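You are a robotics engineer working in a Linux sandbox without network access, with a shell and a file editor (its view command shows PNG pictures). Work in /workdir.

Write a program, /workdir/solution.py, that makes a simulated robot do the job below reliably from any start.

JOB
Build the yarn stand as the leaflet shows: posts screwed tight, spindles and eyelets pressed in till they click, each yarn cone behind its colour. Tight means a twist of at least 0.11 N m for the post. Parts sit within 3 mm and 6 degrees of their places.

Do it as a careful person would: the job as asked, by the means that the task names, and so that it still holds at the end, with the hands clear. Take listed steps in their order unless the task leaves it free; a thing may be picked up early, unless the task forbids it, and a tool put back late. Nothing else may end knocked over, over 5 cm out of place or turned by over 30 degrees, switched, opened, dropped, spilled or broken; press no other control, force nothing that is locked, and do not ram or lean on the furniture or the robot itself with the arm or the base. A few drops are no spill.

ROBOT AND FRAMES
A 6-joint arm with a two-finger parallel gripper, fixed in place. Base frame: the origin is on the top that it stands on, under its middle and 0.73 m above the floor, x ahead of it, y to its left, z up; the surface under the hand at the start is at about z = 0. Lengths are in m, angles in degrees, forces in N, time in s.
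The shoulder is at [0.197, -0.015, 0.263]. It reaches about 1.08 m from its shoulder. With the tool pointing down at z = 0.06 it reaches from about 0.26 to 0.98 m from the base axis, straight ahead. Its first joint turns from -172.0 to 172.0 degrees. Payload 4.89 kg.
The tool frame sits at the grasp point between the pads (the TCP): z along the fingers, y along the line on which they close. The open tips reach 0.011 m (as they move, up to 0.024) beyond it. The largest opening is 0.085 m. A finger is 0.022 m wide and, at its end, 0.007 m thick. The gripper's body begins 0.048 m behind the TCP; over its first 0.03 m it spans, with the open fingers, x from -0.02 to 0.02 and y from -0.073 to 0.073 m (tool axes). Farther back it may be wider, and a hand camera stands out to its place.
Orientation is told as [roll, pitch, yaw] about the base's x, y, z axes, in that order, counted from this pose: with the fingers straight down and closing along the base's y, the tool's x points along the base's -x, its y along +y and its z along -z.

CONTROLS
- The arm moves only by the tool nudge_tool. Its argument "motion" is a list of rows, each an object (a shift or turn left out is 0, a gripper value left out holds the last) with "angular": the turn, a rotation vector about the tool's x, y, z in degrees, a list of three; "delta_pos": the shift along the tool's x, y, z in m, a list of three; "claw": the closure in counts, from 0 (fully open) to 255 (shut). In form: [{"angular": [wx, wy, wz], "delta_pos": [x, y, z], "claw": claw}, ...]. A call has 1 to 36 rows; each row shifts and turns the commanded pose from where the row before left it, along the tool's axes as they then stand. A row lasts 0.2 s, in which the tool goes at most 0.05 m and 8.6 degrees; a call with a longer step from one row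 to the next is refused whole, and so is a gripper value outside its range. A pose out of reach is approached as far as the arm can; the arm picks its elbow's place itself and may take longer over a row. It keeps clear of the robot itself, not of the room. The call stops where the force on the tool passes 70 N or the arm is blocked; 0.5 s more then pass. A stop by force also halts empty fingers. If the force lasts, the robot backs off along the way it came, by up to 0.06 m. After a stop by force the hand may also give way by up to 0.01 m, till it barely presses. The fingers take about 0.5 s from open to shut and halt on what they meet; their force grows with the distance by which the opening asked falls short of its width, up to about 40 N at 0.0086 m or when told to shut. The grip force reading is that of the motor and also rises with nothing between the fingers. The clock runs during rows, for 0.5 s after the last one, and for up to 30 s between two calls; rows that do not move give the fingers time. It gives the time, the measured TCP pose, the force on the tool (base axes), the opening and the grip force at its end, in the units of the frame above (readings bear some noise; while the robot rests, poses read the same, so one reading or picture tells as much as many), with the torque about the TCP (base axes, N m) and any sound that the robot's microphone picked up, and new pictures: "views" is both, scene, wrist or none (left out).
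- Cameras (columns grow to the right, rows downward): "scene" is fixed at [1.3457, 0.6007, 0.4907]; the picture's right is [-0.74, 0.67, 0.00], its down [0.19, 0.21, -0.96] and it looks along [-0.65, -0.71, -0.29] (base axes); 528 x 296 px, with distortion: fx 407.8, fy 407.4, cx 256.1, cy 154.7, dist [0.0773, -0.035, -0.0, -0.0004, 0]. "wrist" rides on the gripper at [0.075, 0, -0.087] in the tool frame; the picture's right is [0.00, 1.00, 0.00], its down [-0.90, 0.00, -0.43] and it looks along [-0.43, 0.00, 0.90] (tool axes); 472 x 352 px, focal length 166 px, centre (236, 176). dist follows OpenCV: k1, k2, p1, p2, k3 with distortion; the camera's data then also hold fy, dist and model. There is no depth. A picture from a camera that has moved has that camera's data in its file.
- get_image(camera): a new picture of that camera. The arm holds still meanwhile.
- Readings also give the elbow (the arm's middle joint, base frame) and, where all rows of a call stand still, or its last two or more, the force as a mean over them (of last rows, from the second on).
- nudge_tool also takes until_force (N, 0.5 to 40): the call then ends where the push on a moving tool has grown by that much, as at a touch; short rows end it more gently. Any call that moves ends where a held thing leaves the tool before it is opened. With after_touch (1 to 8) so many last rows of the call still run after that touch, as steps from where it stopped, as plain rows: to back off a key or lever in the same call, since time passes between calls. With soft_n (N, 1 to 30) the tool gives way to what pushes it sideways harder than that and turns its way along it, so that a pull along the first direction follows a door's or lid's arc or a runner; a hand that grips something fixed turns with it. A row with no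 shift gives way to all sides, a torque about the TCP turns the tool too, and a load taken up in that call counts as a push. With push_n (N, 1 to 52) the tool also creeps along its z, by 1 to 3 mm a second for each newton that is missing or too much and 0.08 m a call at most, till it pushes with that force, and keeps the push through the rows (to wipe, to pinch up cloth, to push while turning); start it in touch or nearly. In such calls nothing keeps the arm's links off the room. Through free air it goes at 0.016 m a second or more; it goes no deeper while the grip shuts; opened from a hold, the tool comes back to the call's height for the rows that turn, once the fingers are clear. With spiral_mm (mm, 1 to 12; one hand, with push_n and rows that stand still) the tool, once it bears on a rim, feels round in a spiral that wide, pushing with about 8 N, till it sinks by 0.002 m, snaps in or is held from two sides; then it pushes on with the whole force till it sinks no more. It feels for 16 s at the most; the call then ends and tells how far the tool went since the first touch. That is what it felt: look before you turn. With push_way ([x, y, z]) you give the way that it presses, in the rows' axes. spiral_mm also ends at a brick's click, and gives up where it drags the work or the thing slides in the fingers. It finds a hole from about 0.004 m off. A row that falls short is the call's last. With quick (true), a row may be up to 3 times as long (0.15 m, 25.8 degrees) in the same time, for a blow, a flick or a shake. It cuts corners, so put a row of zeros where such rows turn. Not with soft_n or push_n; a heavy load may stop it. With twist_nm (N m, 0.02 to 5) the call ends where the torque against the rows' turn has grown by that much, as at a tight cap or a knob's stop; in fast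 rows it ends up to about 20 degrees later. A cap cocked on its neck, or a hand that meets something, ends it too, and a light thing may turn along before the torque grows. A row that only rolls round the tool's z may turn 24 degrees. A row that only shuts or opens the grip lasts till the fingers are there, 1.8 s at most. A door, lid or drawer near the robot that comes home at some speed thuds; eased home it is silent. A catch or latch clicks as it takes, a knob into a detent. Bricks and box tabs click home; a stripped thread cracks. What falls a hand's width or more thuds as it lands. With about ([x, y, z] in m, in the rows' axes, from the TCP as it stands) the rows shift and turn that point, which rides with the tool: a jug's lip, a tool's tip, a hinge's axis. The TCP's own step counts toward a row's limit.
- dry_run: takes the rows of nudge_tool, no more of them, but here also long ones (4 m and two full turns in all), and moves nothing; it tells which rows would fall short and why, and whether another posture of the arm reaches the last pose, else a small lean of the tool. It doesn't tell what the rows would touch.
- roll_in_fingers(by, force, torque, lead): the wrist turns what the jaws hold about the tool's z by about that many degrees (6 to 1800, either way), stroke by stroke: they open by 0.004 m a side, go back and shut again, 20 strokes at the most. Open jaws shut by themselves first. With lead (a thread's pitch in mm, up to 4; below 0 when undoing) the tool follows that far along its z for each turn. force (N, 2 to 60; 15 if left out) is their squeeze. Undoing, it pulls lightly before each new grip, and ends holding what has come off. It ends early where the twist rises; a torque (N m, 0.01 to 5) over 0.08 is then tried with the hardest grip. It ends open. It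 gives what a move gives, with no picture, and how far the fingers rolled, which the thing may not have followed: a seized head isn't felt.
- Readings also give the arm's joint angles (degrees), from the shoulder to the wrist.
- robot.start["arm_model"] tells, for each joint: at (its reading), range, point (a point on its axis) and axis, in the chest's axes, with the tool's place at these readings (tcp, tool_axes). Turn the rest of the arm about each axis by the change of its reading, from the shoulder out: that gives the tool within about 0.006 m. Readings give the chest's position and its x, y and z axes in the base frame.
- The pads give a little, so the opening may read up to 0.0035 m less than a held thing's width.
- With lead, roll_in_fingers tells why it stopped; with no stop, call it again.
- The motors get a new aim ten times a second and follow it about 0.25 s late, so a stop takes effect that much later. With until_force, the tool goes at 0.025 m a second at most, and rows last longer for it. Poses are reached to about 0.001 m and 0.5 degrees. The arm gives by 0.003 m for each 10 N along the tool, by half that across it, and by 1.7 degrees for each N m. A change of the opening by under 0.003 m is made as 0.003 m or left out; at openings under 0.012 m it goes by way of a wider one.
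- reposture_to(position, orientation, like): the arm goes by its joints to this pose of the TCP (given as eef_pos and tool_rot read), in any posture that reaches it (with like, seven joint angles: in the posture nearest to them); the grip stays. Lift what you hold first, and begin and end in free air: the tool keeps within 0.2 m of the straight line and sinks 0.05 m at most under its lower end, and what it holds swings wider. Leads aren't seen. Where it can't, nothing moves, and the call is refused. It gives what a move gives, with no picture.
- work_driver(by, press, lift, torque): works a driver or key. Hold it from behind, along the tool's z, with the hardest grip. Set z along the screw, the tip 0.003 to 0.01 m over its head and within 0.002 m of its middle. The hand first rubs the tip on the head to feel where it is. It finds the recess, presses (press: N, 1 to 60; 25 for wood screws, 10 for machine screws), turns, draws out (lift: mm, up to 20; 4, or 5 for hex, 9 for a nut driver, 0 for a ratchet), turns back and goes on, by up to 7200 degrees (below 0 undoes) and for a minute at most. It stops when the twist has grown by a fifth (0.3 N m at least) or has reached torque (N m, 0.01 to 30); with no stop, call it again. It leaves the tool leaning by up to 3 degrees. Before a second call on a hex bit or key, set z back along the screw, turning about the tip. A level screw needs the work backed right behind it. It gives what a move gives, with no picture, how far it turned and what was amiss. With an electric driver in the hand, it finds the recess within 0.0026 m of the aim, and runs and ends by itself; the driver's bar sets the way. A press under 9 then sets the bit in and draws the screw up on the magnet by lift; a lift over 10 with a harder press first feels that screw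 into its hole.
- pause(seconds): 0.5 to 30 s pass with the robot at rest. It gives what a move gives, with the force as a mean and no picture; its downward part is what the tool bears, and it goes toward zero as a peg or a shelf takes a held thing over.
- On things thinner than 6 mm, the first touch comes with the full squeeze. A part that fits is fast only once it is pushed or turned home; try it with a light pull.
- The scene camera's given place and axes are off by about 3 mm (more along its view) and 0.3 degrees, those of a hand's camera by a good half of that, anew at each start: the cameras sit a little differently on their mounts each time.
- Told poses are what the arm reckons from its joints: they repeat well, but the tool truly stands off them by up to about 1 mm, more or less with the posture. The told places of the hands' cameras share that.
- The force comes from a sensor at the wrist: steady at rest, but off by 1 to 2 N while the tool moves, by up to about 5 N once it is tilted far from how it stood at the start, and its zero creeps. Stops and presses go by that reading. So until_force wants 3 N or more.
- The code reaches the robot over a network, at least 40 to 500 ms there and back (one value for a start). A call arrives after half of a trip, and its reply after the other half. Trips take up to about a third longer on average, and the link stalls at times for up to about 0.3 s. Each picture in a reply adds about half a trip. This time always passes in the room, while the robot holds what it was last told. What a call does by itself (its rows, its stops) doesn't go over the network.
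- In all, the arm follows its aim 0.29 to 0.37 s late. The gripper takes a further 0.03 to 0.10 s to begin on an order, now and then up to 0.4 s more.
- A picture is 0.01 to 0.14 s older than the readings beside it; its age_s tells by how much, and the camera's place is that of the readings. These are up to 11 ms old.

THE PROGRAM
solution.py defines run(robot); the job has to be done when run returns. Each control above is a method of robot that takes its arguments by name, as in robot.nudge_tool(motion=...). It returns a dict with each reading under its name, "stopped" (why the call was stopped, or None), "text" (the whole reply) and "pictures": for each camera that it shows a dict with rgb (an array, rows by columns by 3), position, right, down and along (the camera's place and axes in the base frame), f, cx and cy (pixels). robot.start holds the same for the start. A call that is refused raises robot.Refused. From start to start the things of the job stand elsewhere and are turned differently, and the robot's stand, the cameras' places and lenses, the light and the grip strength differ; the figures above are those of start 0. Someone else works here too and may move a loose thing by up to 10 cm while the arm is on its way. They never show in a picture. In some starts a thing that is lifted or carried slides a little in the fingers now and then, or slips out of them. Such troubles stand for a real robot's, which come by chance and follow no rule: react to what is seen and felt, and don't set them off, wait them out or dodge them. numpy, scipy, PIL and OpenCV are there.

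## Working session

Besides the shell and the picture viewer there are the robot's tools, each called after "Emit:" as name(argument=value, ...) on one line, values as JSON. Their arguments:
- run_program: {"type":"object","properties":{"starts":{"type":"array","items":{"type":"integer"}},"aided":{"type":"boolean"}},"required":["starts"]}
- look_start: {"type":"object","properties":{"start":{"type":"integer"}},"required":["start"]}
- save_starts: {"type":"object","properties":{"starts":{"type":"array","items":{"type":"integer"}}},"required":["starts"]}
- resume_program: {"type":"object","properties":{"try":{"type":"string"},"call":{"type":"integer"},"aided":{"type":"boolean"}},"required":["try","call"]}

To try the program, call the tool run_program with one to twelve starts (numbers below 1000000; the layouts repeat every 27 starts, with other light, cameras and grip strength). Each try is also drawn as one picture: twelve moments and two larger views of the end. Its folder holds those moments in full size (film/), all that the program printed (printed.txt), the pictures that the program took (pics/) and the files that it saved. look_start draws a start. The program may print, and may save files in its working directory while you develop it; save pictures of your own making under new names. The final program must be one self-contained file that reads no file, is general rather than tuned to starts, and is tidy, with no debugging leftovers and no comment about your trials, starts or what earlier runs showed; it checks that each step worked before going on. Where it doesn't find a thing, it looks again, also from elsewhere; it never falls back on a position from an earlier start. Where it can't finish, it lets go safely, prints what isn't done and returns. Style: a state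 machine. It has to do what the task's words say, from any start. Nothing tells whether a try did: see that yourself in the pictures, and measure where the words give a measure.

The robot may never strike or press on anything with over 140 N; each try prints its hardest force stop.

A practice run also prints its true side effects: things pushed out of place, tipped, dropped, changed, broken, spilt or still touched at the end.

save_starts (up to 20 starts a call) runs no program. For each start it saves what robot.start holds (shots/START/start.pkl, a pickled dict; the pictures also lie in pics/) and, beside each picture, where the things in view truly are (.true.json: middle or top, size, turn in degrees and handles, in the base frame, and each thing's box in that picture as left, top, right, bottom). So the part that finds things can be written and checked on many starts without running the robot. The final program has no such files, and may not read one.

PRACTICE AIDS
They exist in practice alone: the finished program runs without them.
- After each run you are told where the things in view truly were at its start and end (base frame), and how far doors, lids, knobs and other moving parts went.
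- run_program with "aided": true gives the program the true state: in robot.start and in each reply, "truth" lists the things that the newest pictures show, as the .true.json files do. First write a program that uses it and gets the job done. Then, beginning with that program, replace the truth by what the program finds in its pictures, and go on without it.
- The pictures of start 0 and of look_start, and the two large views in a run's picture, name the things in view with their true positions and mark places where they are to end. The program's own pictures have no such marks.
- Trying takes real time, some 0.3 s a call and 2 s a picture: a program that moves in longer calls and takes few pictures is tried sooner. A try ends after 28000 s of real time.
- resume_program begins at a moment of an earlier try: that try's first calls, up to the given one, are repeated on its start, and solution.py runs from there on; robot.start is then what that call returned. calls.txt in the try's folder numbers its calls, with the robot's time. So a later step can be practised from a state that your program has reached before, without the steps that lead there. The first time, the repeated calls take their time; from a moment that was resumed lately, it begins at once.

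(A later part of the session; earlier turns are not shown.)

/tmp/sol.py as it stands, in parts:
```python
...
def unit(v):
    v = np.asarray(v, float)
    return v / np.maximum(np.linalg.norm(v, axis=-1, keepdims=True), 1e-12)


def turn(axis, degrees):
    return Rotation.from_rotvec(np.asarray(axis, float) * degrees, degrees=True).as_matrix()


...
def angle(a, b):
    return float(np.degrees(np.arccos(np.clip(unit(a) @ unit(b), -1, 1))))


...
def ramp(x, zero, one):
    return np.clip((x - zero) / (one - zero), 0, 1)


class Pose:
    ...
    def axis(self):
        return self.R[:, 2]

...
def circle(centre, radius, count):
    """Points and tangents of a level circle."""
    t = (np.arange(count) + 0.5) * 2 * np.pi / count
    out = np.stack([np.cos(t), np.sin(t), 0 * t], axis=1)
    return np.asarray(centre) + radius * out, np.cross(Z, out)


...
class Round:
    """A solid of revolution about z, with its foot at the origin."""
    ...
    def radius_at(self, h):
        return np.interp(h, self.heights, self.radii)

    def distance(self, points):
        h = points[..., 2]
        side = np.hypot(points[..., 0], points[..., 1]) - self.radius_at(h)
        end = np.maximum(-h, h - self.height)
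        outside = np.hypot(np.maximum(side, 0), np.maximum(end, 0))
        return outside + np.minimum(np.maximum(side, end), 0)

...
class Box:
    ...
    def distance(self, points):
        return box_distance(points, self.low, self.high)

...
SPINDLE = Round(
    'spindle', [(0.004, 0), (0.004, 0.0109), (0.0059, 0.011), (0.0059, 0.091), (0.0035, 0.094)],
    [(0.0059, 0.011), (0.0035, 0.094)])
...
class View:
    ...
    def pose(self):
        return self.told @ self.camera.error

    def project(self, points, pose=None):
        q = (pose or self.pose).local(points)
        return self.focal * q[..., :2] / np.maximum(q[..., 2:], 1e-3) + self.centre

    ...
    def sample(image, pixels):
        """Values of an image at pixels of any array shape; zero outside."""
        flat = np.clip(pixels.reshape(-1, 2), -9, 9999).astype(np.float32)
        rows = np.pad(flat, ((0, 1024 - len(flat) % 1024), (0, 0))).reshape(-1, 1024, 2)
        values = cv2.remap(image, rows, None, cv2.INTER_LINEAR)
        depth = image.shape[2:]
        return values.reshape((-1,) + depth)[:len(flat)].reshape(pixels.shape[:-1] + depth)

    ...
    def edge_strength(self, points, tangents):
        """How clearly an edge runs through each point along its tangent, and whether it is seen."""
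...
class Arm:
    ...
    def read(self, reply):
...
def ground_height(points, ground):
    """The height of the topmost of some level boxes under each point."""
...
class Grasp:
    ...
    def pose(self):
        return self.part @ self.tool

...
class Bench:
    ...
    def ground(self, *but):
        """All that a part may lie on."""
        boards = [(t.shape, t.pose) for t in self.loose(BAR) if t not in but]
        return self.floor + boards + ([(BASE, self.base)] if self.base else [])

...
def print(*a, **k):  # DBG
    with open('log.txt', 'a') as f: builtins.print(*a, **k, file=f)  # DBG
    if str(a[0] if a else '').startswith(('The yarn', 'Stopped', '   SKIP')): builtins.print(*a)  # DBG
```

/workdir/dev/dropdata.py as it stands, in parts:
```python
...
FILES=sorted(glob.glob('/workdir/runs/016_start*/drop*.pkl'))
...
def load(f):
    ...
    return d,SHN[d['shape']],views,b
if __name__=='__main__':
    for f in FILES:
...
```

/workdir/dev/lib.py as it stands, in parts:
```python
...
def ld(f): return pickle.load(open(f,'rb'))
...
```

View /workdir/dev/v.png

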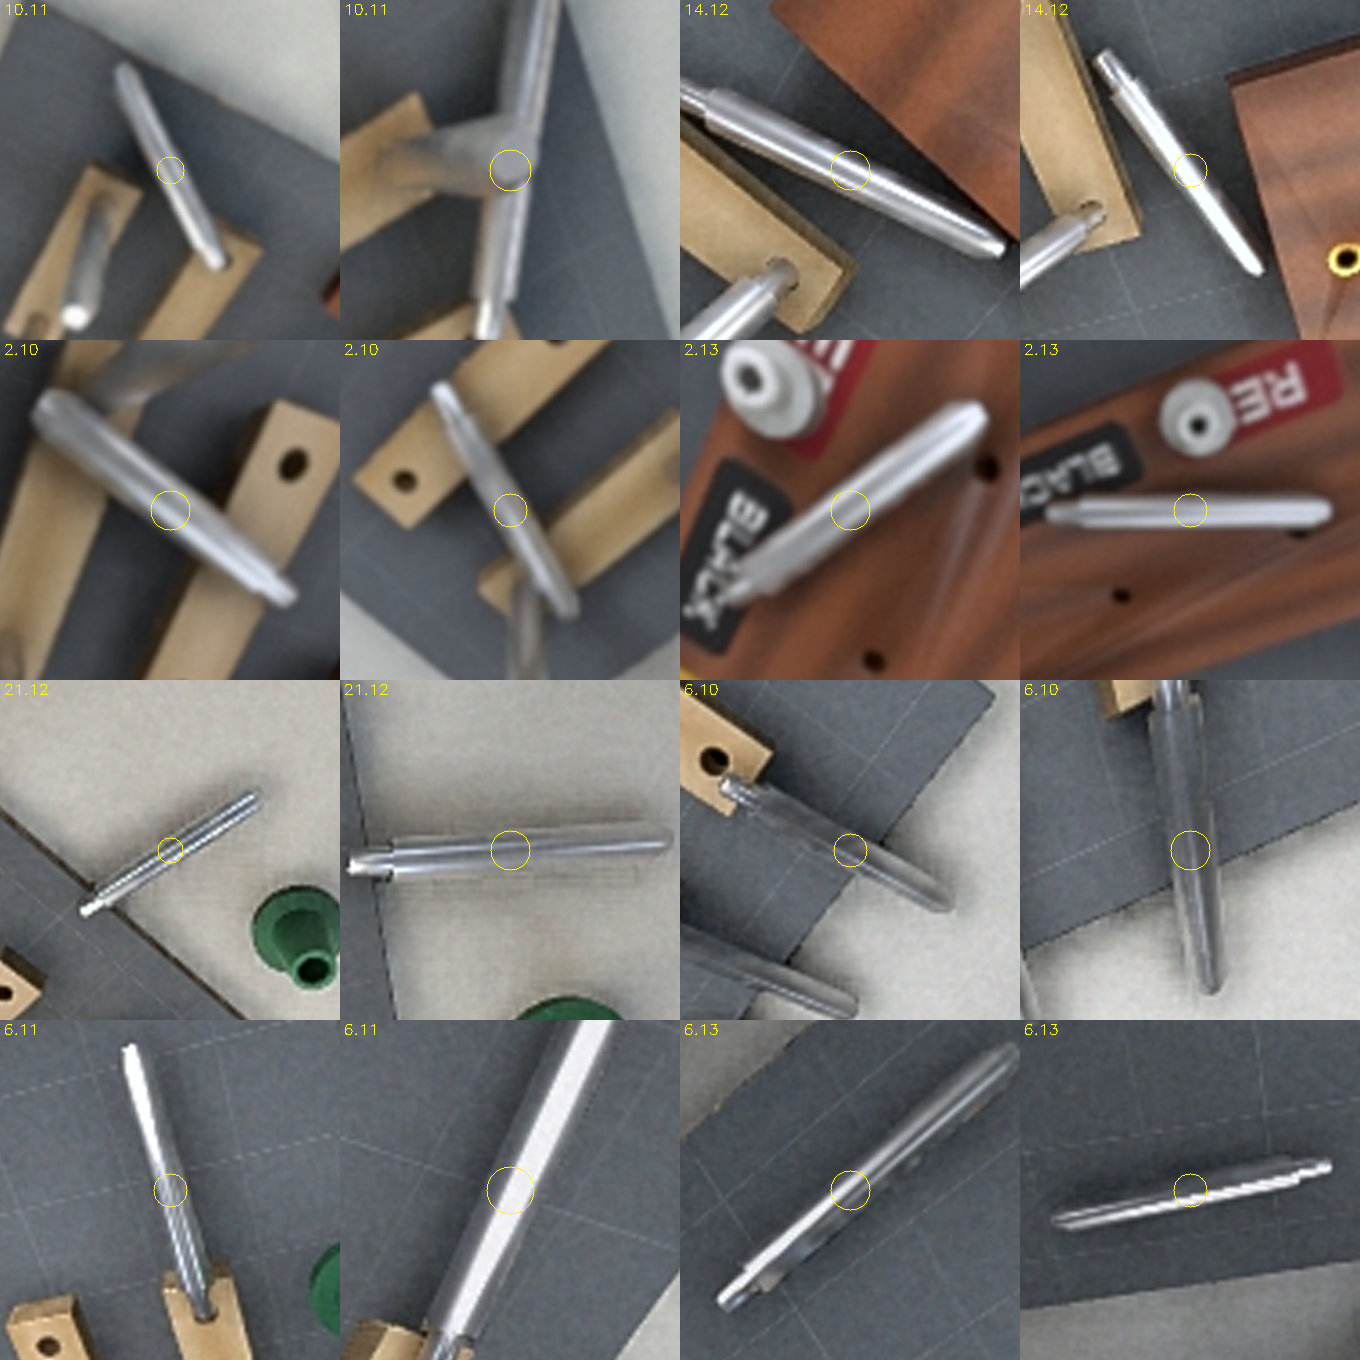

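```bash
cd /workdir/dev; cat > t_sp2.py <<'EOF'
from dropdata import *
ims=[]; GT={}
def patch(v,c,axis,ts,ss):
    P=c+ts[:,None]*axis; n=unit(np.cross(axis,v.pose.p-P))
    return P[:,None]+ss[None,:,None]*n[:,None]
for f in FILES:
    n=f.split('start')[1].replace('/drop','.')[:-4]
    if n not in '10.11 14.12 2.10 21.12 6.10 6.11 6.12 6.13 2.13 14.13'.split(): continue
    d,shape,views,b=load(f); c=np.array(d['true']['centre']); tilt=d['true']['tilt']
    def sc(h):
        a=turn(Z,h)@turn(Y,tilt)@Z
        return sum(v.edge_strength(patch(v,c,a,np.linspace(-.04,.04,30),np.linspace(-.006,.006,9)),a)[0].mean() for v in views)
    h=max(np.arange(0,360,0.5),key=sc); a=turn(Z,h)@turn(Y,tilt)@Z
    if n in ('14.12','2.10','2.13','6.13') and n in sys.argv: a=-a
    GT[n]=(c,a)
    row=[]
    for v in views[1:]:
        P=patch(v,c,a,np.linspace(-.056,.056,448),np.linspace(-.013,.013,104))
        im=v.sample(v.rgb,v.project(P)).transpose(1,0,2)
        im=np.ascontiguousarray(np.clip(im,0,255)[:,:,::-1].astype(np.uint8))
        for h_,r in zip(SPINDLE.heights,SPINDLE.radii):
            for s in (1,-1): cv2.circle(im,(int((h_-.047+.056)*4000),int((s*r+.013)*4000)),1,(0,255,255),-1)
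        cv2.putText(im,n,(3,14),0,0.5,(0,255,255),1)
        g=v.sample(v.contrast,v.project(patch(v,c,a,np.linspace(-.03,.035,60),np.linspace(-.013,.013,104))))
        prof=np.median(np.linalg.norm(g[:,4:]-g[:,:-4],axis=-1)/(g[:,2:-2,0]+40),axis=0)
        pl=np.zeros((104,120,3),np.uint8)
        for y in (28,76): pl[y]=(0,255,255)
        for x in (.02,.05): pl[:,int(np.sqrt(x)*240)]=80
        cv2.polylines(pl,[np.stack([np.sqrt(prof)*240,np.arange(2,102)],1).astype(np.int32)],False,(255,255,255))
        row+=[im,pl]
    ims.append(np.hstack(row))
pickle.dump(GT,open('spgt.pkl','wb'))
cv2.imwrite('v.png',np.vstack(ims))
EOF
python t_sp2.py
```

```text
(no output)
```

View /workdir/dev/v.png

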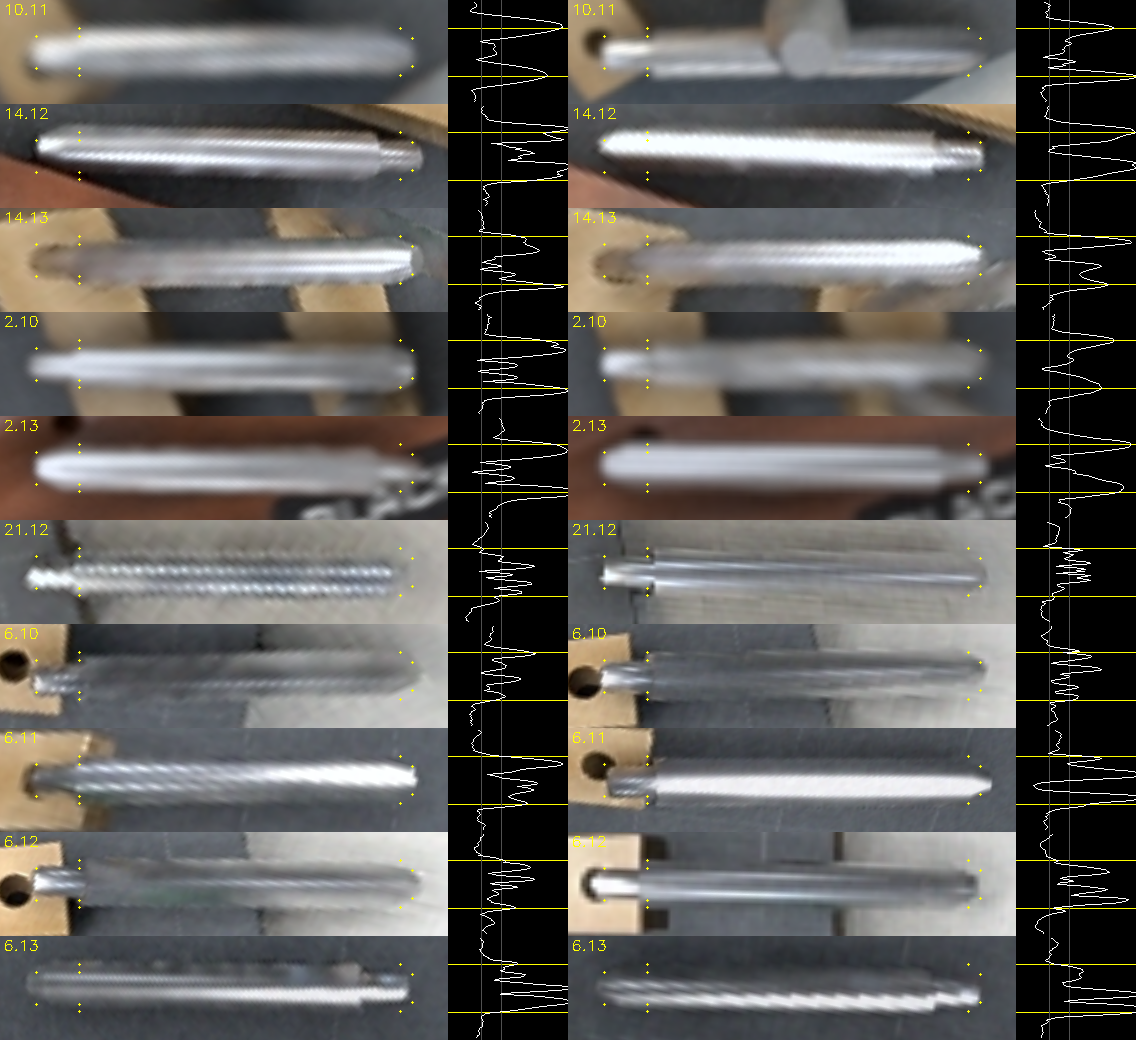

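```bash
cd /workdir/dev; cat > t_sp3.py <<'EOF'
from dropdata import *
from multiprocessing import Pool
GT=ld('spgt.pkl')
for n in ('14.12','2.13','6.13'): GT[n]=(GT[n][0],-GT[n][1])
SP=Round('spindle', [(0.004, 0), (0.004, 0.0109), (0.0059, 0.011), (0.0059, 0.0875), (0.0035, 0.094)],[(0.0059, 0.011), (0.0035, 0.094)])
P=dict(a=.02,b=.07,out=1.0,rim=1.0,sh=1.0)
for a in sys.argv[1:]:
    k,v=a.split('='); P[k]=float(v)
h,s=np.meshgrid(np.r_[np.arange(-.005,.018,.001),np.arange(.018,.080,.003),np.arange(.080,.0995,.001)],np.arange(-.010,.0101,.001))
h,s=h.ravel(),s.ravel()
off=SP.distance(np.stack([s,0*s,h],1))
keep=off<.004; h,s,off=h[keep],s[keep],off[keep]
area=np.where((h>.0175)&(h<.0795),2,1)
end=(h<.0008)|(h>.0932)
Wc=area*(ramp(off,.0012,.0002)*(1+P['rim']*(off>-.0012))-P['out']*ramp(off,.0010,.0020))*~end
Wl=P['sh']*3*((abs(h-.011)<.0006)*(abs(s)<.0061)+((abs(h)<.0006)|(abs(h-.094)<.0006))*(abs(s)<.0036))-0.5*ramp(off,.001,.002)*end
Wc=Wc+(-P['out']*ramp(off,.001,.002))*end
def score(views,mid,axis):
    tot=0;cnt=0
    for v in views:
        p=mid[:,None]+(h-.047)[None,:,None]*axis[:,None]
        n=unit(np.cross(axis,v.pose.p-mid))
        px=v.project(p+s[None,:,None]*n[:,None])
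        t=unit(v.project(mid+1e-3*axis)-v.project(mid)); tx,ty=t[:,:1],t[:,1:]
        xx,xy,yy=np.moveaxis(v.sample(v.gradients,px),-1,0)
        along=np.maximum(xx*tx*tx+2*xy*tx*ty+yy*ty*ty,0); across=np.maximum(xx+yy-along,0)
        seen=v.sample(v.free,px)
        al,ac=np.sqrt(along),np.sqrt(across)
        tot=tot+(seen*(Wc*ramp(ac-0.7*al,P['a']*.5,P['b'])+Wl*ramp(al,P['a'],2*P['b']))).sum(1); cnt=cnt+np.maximum(Wc,0).sum()
    return tot/cnt
def cem(views,mid,axis,sig,rng,it=10,n=120):
    e=np.r_[mid-.047*axis,mid+.047*axis]; C=np.diag(np.tile(sig,2)**2)
    for i in range(it):
        E=rng.multivariate_normal(e,C,n); E[0]=e
        sc=score(views,(E[:,:3]+E[:,3:])/2,unit(E[:,3:]-E[:,:3])); top=np.argsort(-sc)[:12]
        D=E[top]-e; C=0.35*C+0.65*D.T@D/len(top)+1e-8*np.eye(6); e=E[top].mean(0)
    m,a=(e[:3]+e[3:])/2,unit(e[3:]-e[:3])
    return m,a,score(views,m[None],a[None])[0]
def one(f):
    n=f.split('start')[1].replace('/drop','.')[:-4]
    if n not in GT: return
    d,shape,views,b=load(f); c,a=GT[n]; rng=np.random.default_rng(0); t=time.time()
    out=[]
    for sign in (1,-1):
        m,ax,q=cem(views,c+rng.normal(0,.002,3),unit(sign*a+rng.normal(0,.04,3)),np.array([.003,.003,.005]),rng)
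        out.append('%s %4.1f q %.3f'%(np.round((m-c)*1000,1),angle(ax,sign*a),q))
    print(n.ljust(6),'gt %.3f'%score(views,c[None],a[None])[0],' | '.join(out),'%.1fs'%(time.time()-t),flush=True)
if __name__=='__main__':
    with Pool(2) as Q: Q.map(one,FILES,1)
EOF
python t_sp3.py | sort
```

```text
10.11  gt 0.636 [ 4.7  2.1 -9.6] 15.3 q 0.710 | [ 5.   1.3 -8.7] 15.1 q 0.696 0.8s
14.12  gt 0.786 [-0.5  0.3  4.1]  2.9 q 0.841 | [-0.6  0.2  4. ]  2.6 q 0.808 0.8s
14.13  gt 0.808 [0.8 0.4 0.7]  0.8 q 0.827 | [0.7 0.3 1.1]  1.0 q 0.813 0.8s
2.10   gt 0.789 [ 0.6 -0.2  3.4]  2.3 q 0.814 | [ 0.4 -0.3  3.4]  1.6 q 0.793 0.8s
2.13   gt 0.749 [-0.5 -1.   5.4]  3.8 q 0.781 | [ 0.6 -1.1  6.4]  4.5 q 0.760 0.8s
21.12  gt 0.700 [ 0.5 -1.4  2.8]  1.8 q 0.762 | [ 0.2 -2.7  3. ]  0.5 q 0.746 0.8s
6.10   gt 0.764 [-0.3 -0.1  0.9]  1.4 q 0.779 | [-0.4  0.6  0.4]  1.6 q 0.738 0.7s
6.11   gt 0.850 [ 0.  -2.3  0.7]  0.4 q 0.877 | [ 0.1 -2.2  1.1]  0.4 q 0.842 0.7s
6.12   gt 0.808 [0.4 0.3 1.4]  1.6 q 0.826 | [0.4 0.3 0.9]  1.5 q 0.777 0.8s
6.13   gt 0.787 [-0.4 -0.3  2.8]  0.9 q 0.855 | [-0.1 -0.2  3. ]  0.9 q 0.821 0.8s
```

```bash
cd /workdir/dev; python - <<'EOF'
s=open('t_sp3.py').read()
s=s.replace("P=dict(a=.02,b=.07,out=1.0,rim=1.0,sh=1.0)","P=dict(a=.02,b=.07,out=1.0,rim=1.0,sh=1.0,d=0.0,g=0.0,lo=.0012)")
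s=s.replace("np.arange(-.010,.0101,.001)","np.arange(-.011,.0111,.001)").replace("keep=off<.004","off=off-P['d']*1e-3\nkeep=off<.004")
s=s.replace("(off>-.0012)","(off>-P['lo'])")
s=s.replace("    return tot/cnt\n","""    t=np.linspace(0,.094,16); pts=mid[:,None]+(t-.047)[:,None]*axis[:,None]
    gap=pts[...,2]-SP.radius_at(t)-ground_height(pts.reshape(-1,3),GROUND).reshape(len(mid),-1)
    lo=np.stack([gap[:,:8].min(1),gap[:,8:].min(1)])
    return tot/cnt-P['g']*np.where(lo<0,-lo,np.minimum(lo,.006)).sum(0)
""").replace("    out=[]\n","    out=[]; global GROUND; GROUND=b.ground()\n")
s=s.replace("""    print(n.ljust(6)""","""    if 0: print(n.ljust(6)""").replace("        out.append(","        res.append((np.linalg.norm(m-c)*1000,(m-c)[2]*1000,angle(ax,sign*a),q)); out.append(").replace("out=[];","out=[]; res=[];")
s=s.replace("if __name__","    return n,res\nif __name__").replace("Q.map(one,FILES,1)","R=[r for r in Q.map(one,FILES,1) if r]\n    print(' '.join(sys.argv[1:]).ljust(22),' | '.join('%4.1f %3.1f %3.0f'%(r[0][0],r[0][2],1000*(r[0][3]-r[1][3])) for n,r in R),'dz %.1f'%np.median([r[0][1] for n,r in R]))")
open('t_sp3.py','w').write(s)
EOF
for a in "d=0" "d=0.5" "d=1" "d=0.5 g=8" "d=1 g=8" "d=0.5 g=8 rim=0" "d=0.5 g=8 rim=2" "d=0.5 g=8 b=.12" "d=0.5 g=8 b=.05" "d=0.5 g=8 sh=2" "d=0.5 g=8 out=0.6" "d=0.5 g=15 sh=2"; do python t_sp3.py $a; done
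```

```text
d=0                     4.5 0.9 -12 |  4.2 2.9  33 |  1.1 0.4  13 |  3.9 1.4  18 |  5.7 3.5  17 |  3.1 1.6  15 |  0.9 1.5  41 |  2.4 0.2  33 |  1.4 1.7  50 |  2.9 0.9  36 dz 2.8
d=0.5                   4.6 0.4  20 |  3.6 2.7  34 |  1.1 0.6  19 |  2.9 1.3  14 |  4.6 2.3  12 |  2.6 2.6  22 |  0.4 1.0  36 |  2.2 0.9  30 |  1.2 1.4  43 |  2.7 0.9  38 dz 2.3
d=1                     3.5 1.0   6 |  3.7 3.0  29 |  0.9 0.4  14 |  1.9 0.1  12 |  4.0 1.7  11 |  2.9 5.6  10 |  0.4 0.7  34 |  2.1 2.0  33 |  0.9 1.2  39 |  2.4 1.1  41 dz 1.3
d=0.5 g=8               3.2 1.7  13 |  1.8 2.5  26 |  2.7 1.7  13 |  2.5 0.4  10 |  0.8 1.4  17 |  2.5 0.7  19 |  1.1 1.1  29 |  2.5 1.9  28 |  0.7 1.9  30 |  1.6 2.0  36 dz -0.3
d=1 g=8                 2.6 1.8  22 |  2.0 2.3  23 |  1.3 0.9   6 |  2.4 0.4  11 |  0.4 0.8  19 |  2.5 0.9  26 |  1.2 1.1  28 |  2.2 1.6  27 |  0.8 1.6  30 |  1.4 1.9  43 dz -0.4
d=0.5 g=8 rim=0         3.6 1.7   7 |  1.7 2.6  34 |  2.0 1.3  20 |  2.6 0.1   7 |  0.5 1.6  19 |  2.5 0.6  17 |  1.2 1.3  35 |  2.4 0.7  28 |  0.4 2.3  38 |  1.5 1.8  34 dz -0.0
d=0.5 g=8 rim=2         3.2 1.7  14 |  1.8 2.3  22 |  2.8 1.7   9 |  2.4 0.4  11 |  0.8 1.4  17 |  2.5 0.8  20 |  1.2 1.2  24 |  2.1 1.5  25 |  0.9 1.6  26 |  1.6 2.1  37 dz -0.4
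d=0.5 g=8 b=.12         2.4 1.8  14 |  1.9 2.5  21 |  1.5 0.6  11 |  2.4 0.3   8 |  0.6 1.0  14 |  2.4 0.5  12 |  1.1 1.1  22 |  2.3 1.7  16 |  0.8 1.6  23 |  1.4 2.1  38 dz -0.4
d=0.5 g=8 b=.05         3.5 1.7  14 |  1.8 2.6  25 |  3.0 1.8  22 |  2.8 0.2  16 |  0.8 1.5  21 |  2.5 0.9  20 |  1.1 1.6  27 |  2.5 1.7  28 |  1.1 1.3  33 |  1.5 1.0  36 dz -0.5
d=0.5 g=8 sh=2          3.3 1.7  29 |  1.8 2.3  42 |  1.5 1.2  39 |  2.4 0.3  12 |  1.1 1.4  35 |  2.4 0.6  37 |  1.1 1.2  55 |  2.2 0.4  48 |  0.5 2.2  53 |  1.6 2.0  55 dz 0.0
d=0.5 g=8 out=0.6       3.2 1.7  16 |  1.7 2.5  21 |  2.7 2.1  11 |  2.4 0.3   8 |  1.1 1.4  19 |  2.4 0.7  18 |  1.1 1.2  30 |  1.3 0.9  21 |  0.9 1.3  28 |  1.4 1.8  35 dz -0.3
d=0.5 g=15 sh=2         3.2 1.8  31 |  1.7 2.5  42 |  2.8 2.3  28 |  2.5 0.2  11 |  1.3 1.5  35 |  2.4 0.7  38 |  1.2 1.2  53 |  0.5 0.3  58 |  1.0 1.3  48 |  1.4 1.5  55 dz -0.0
```

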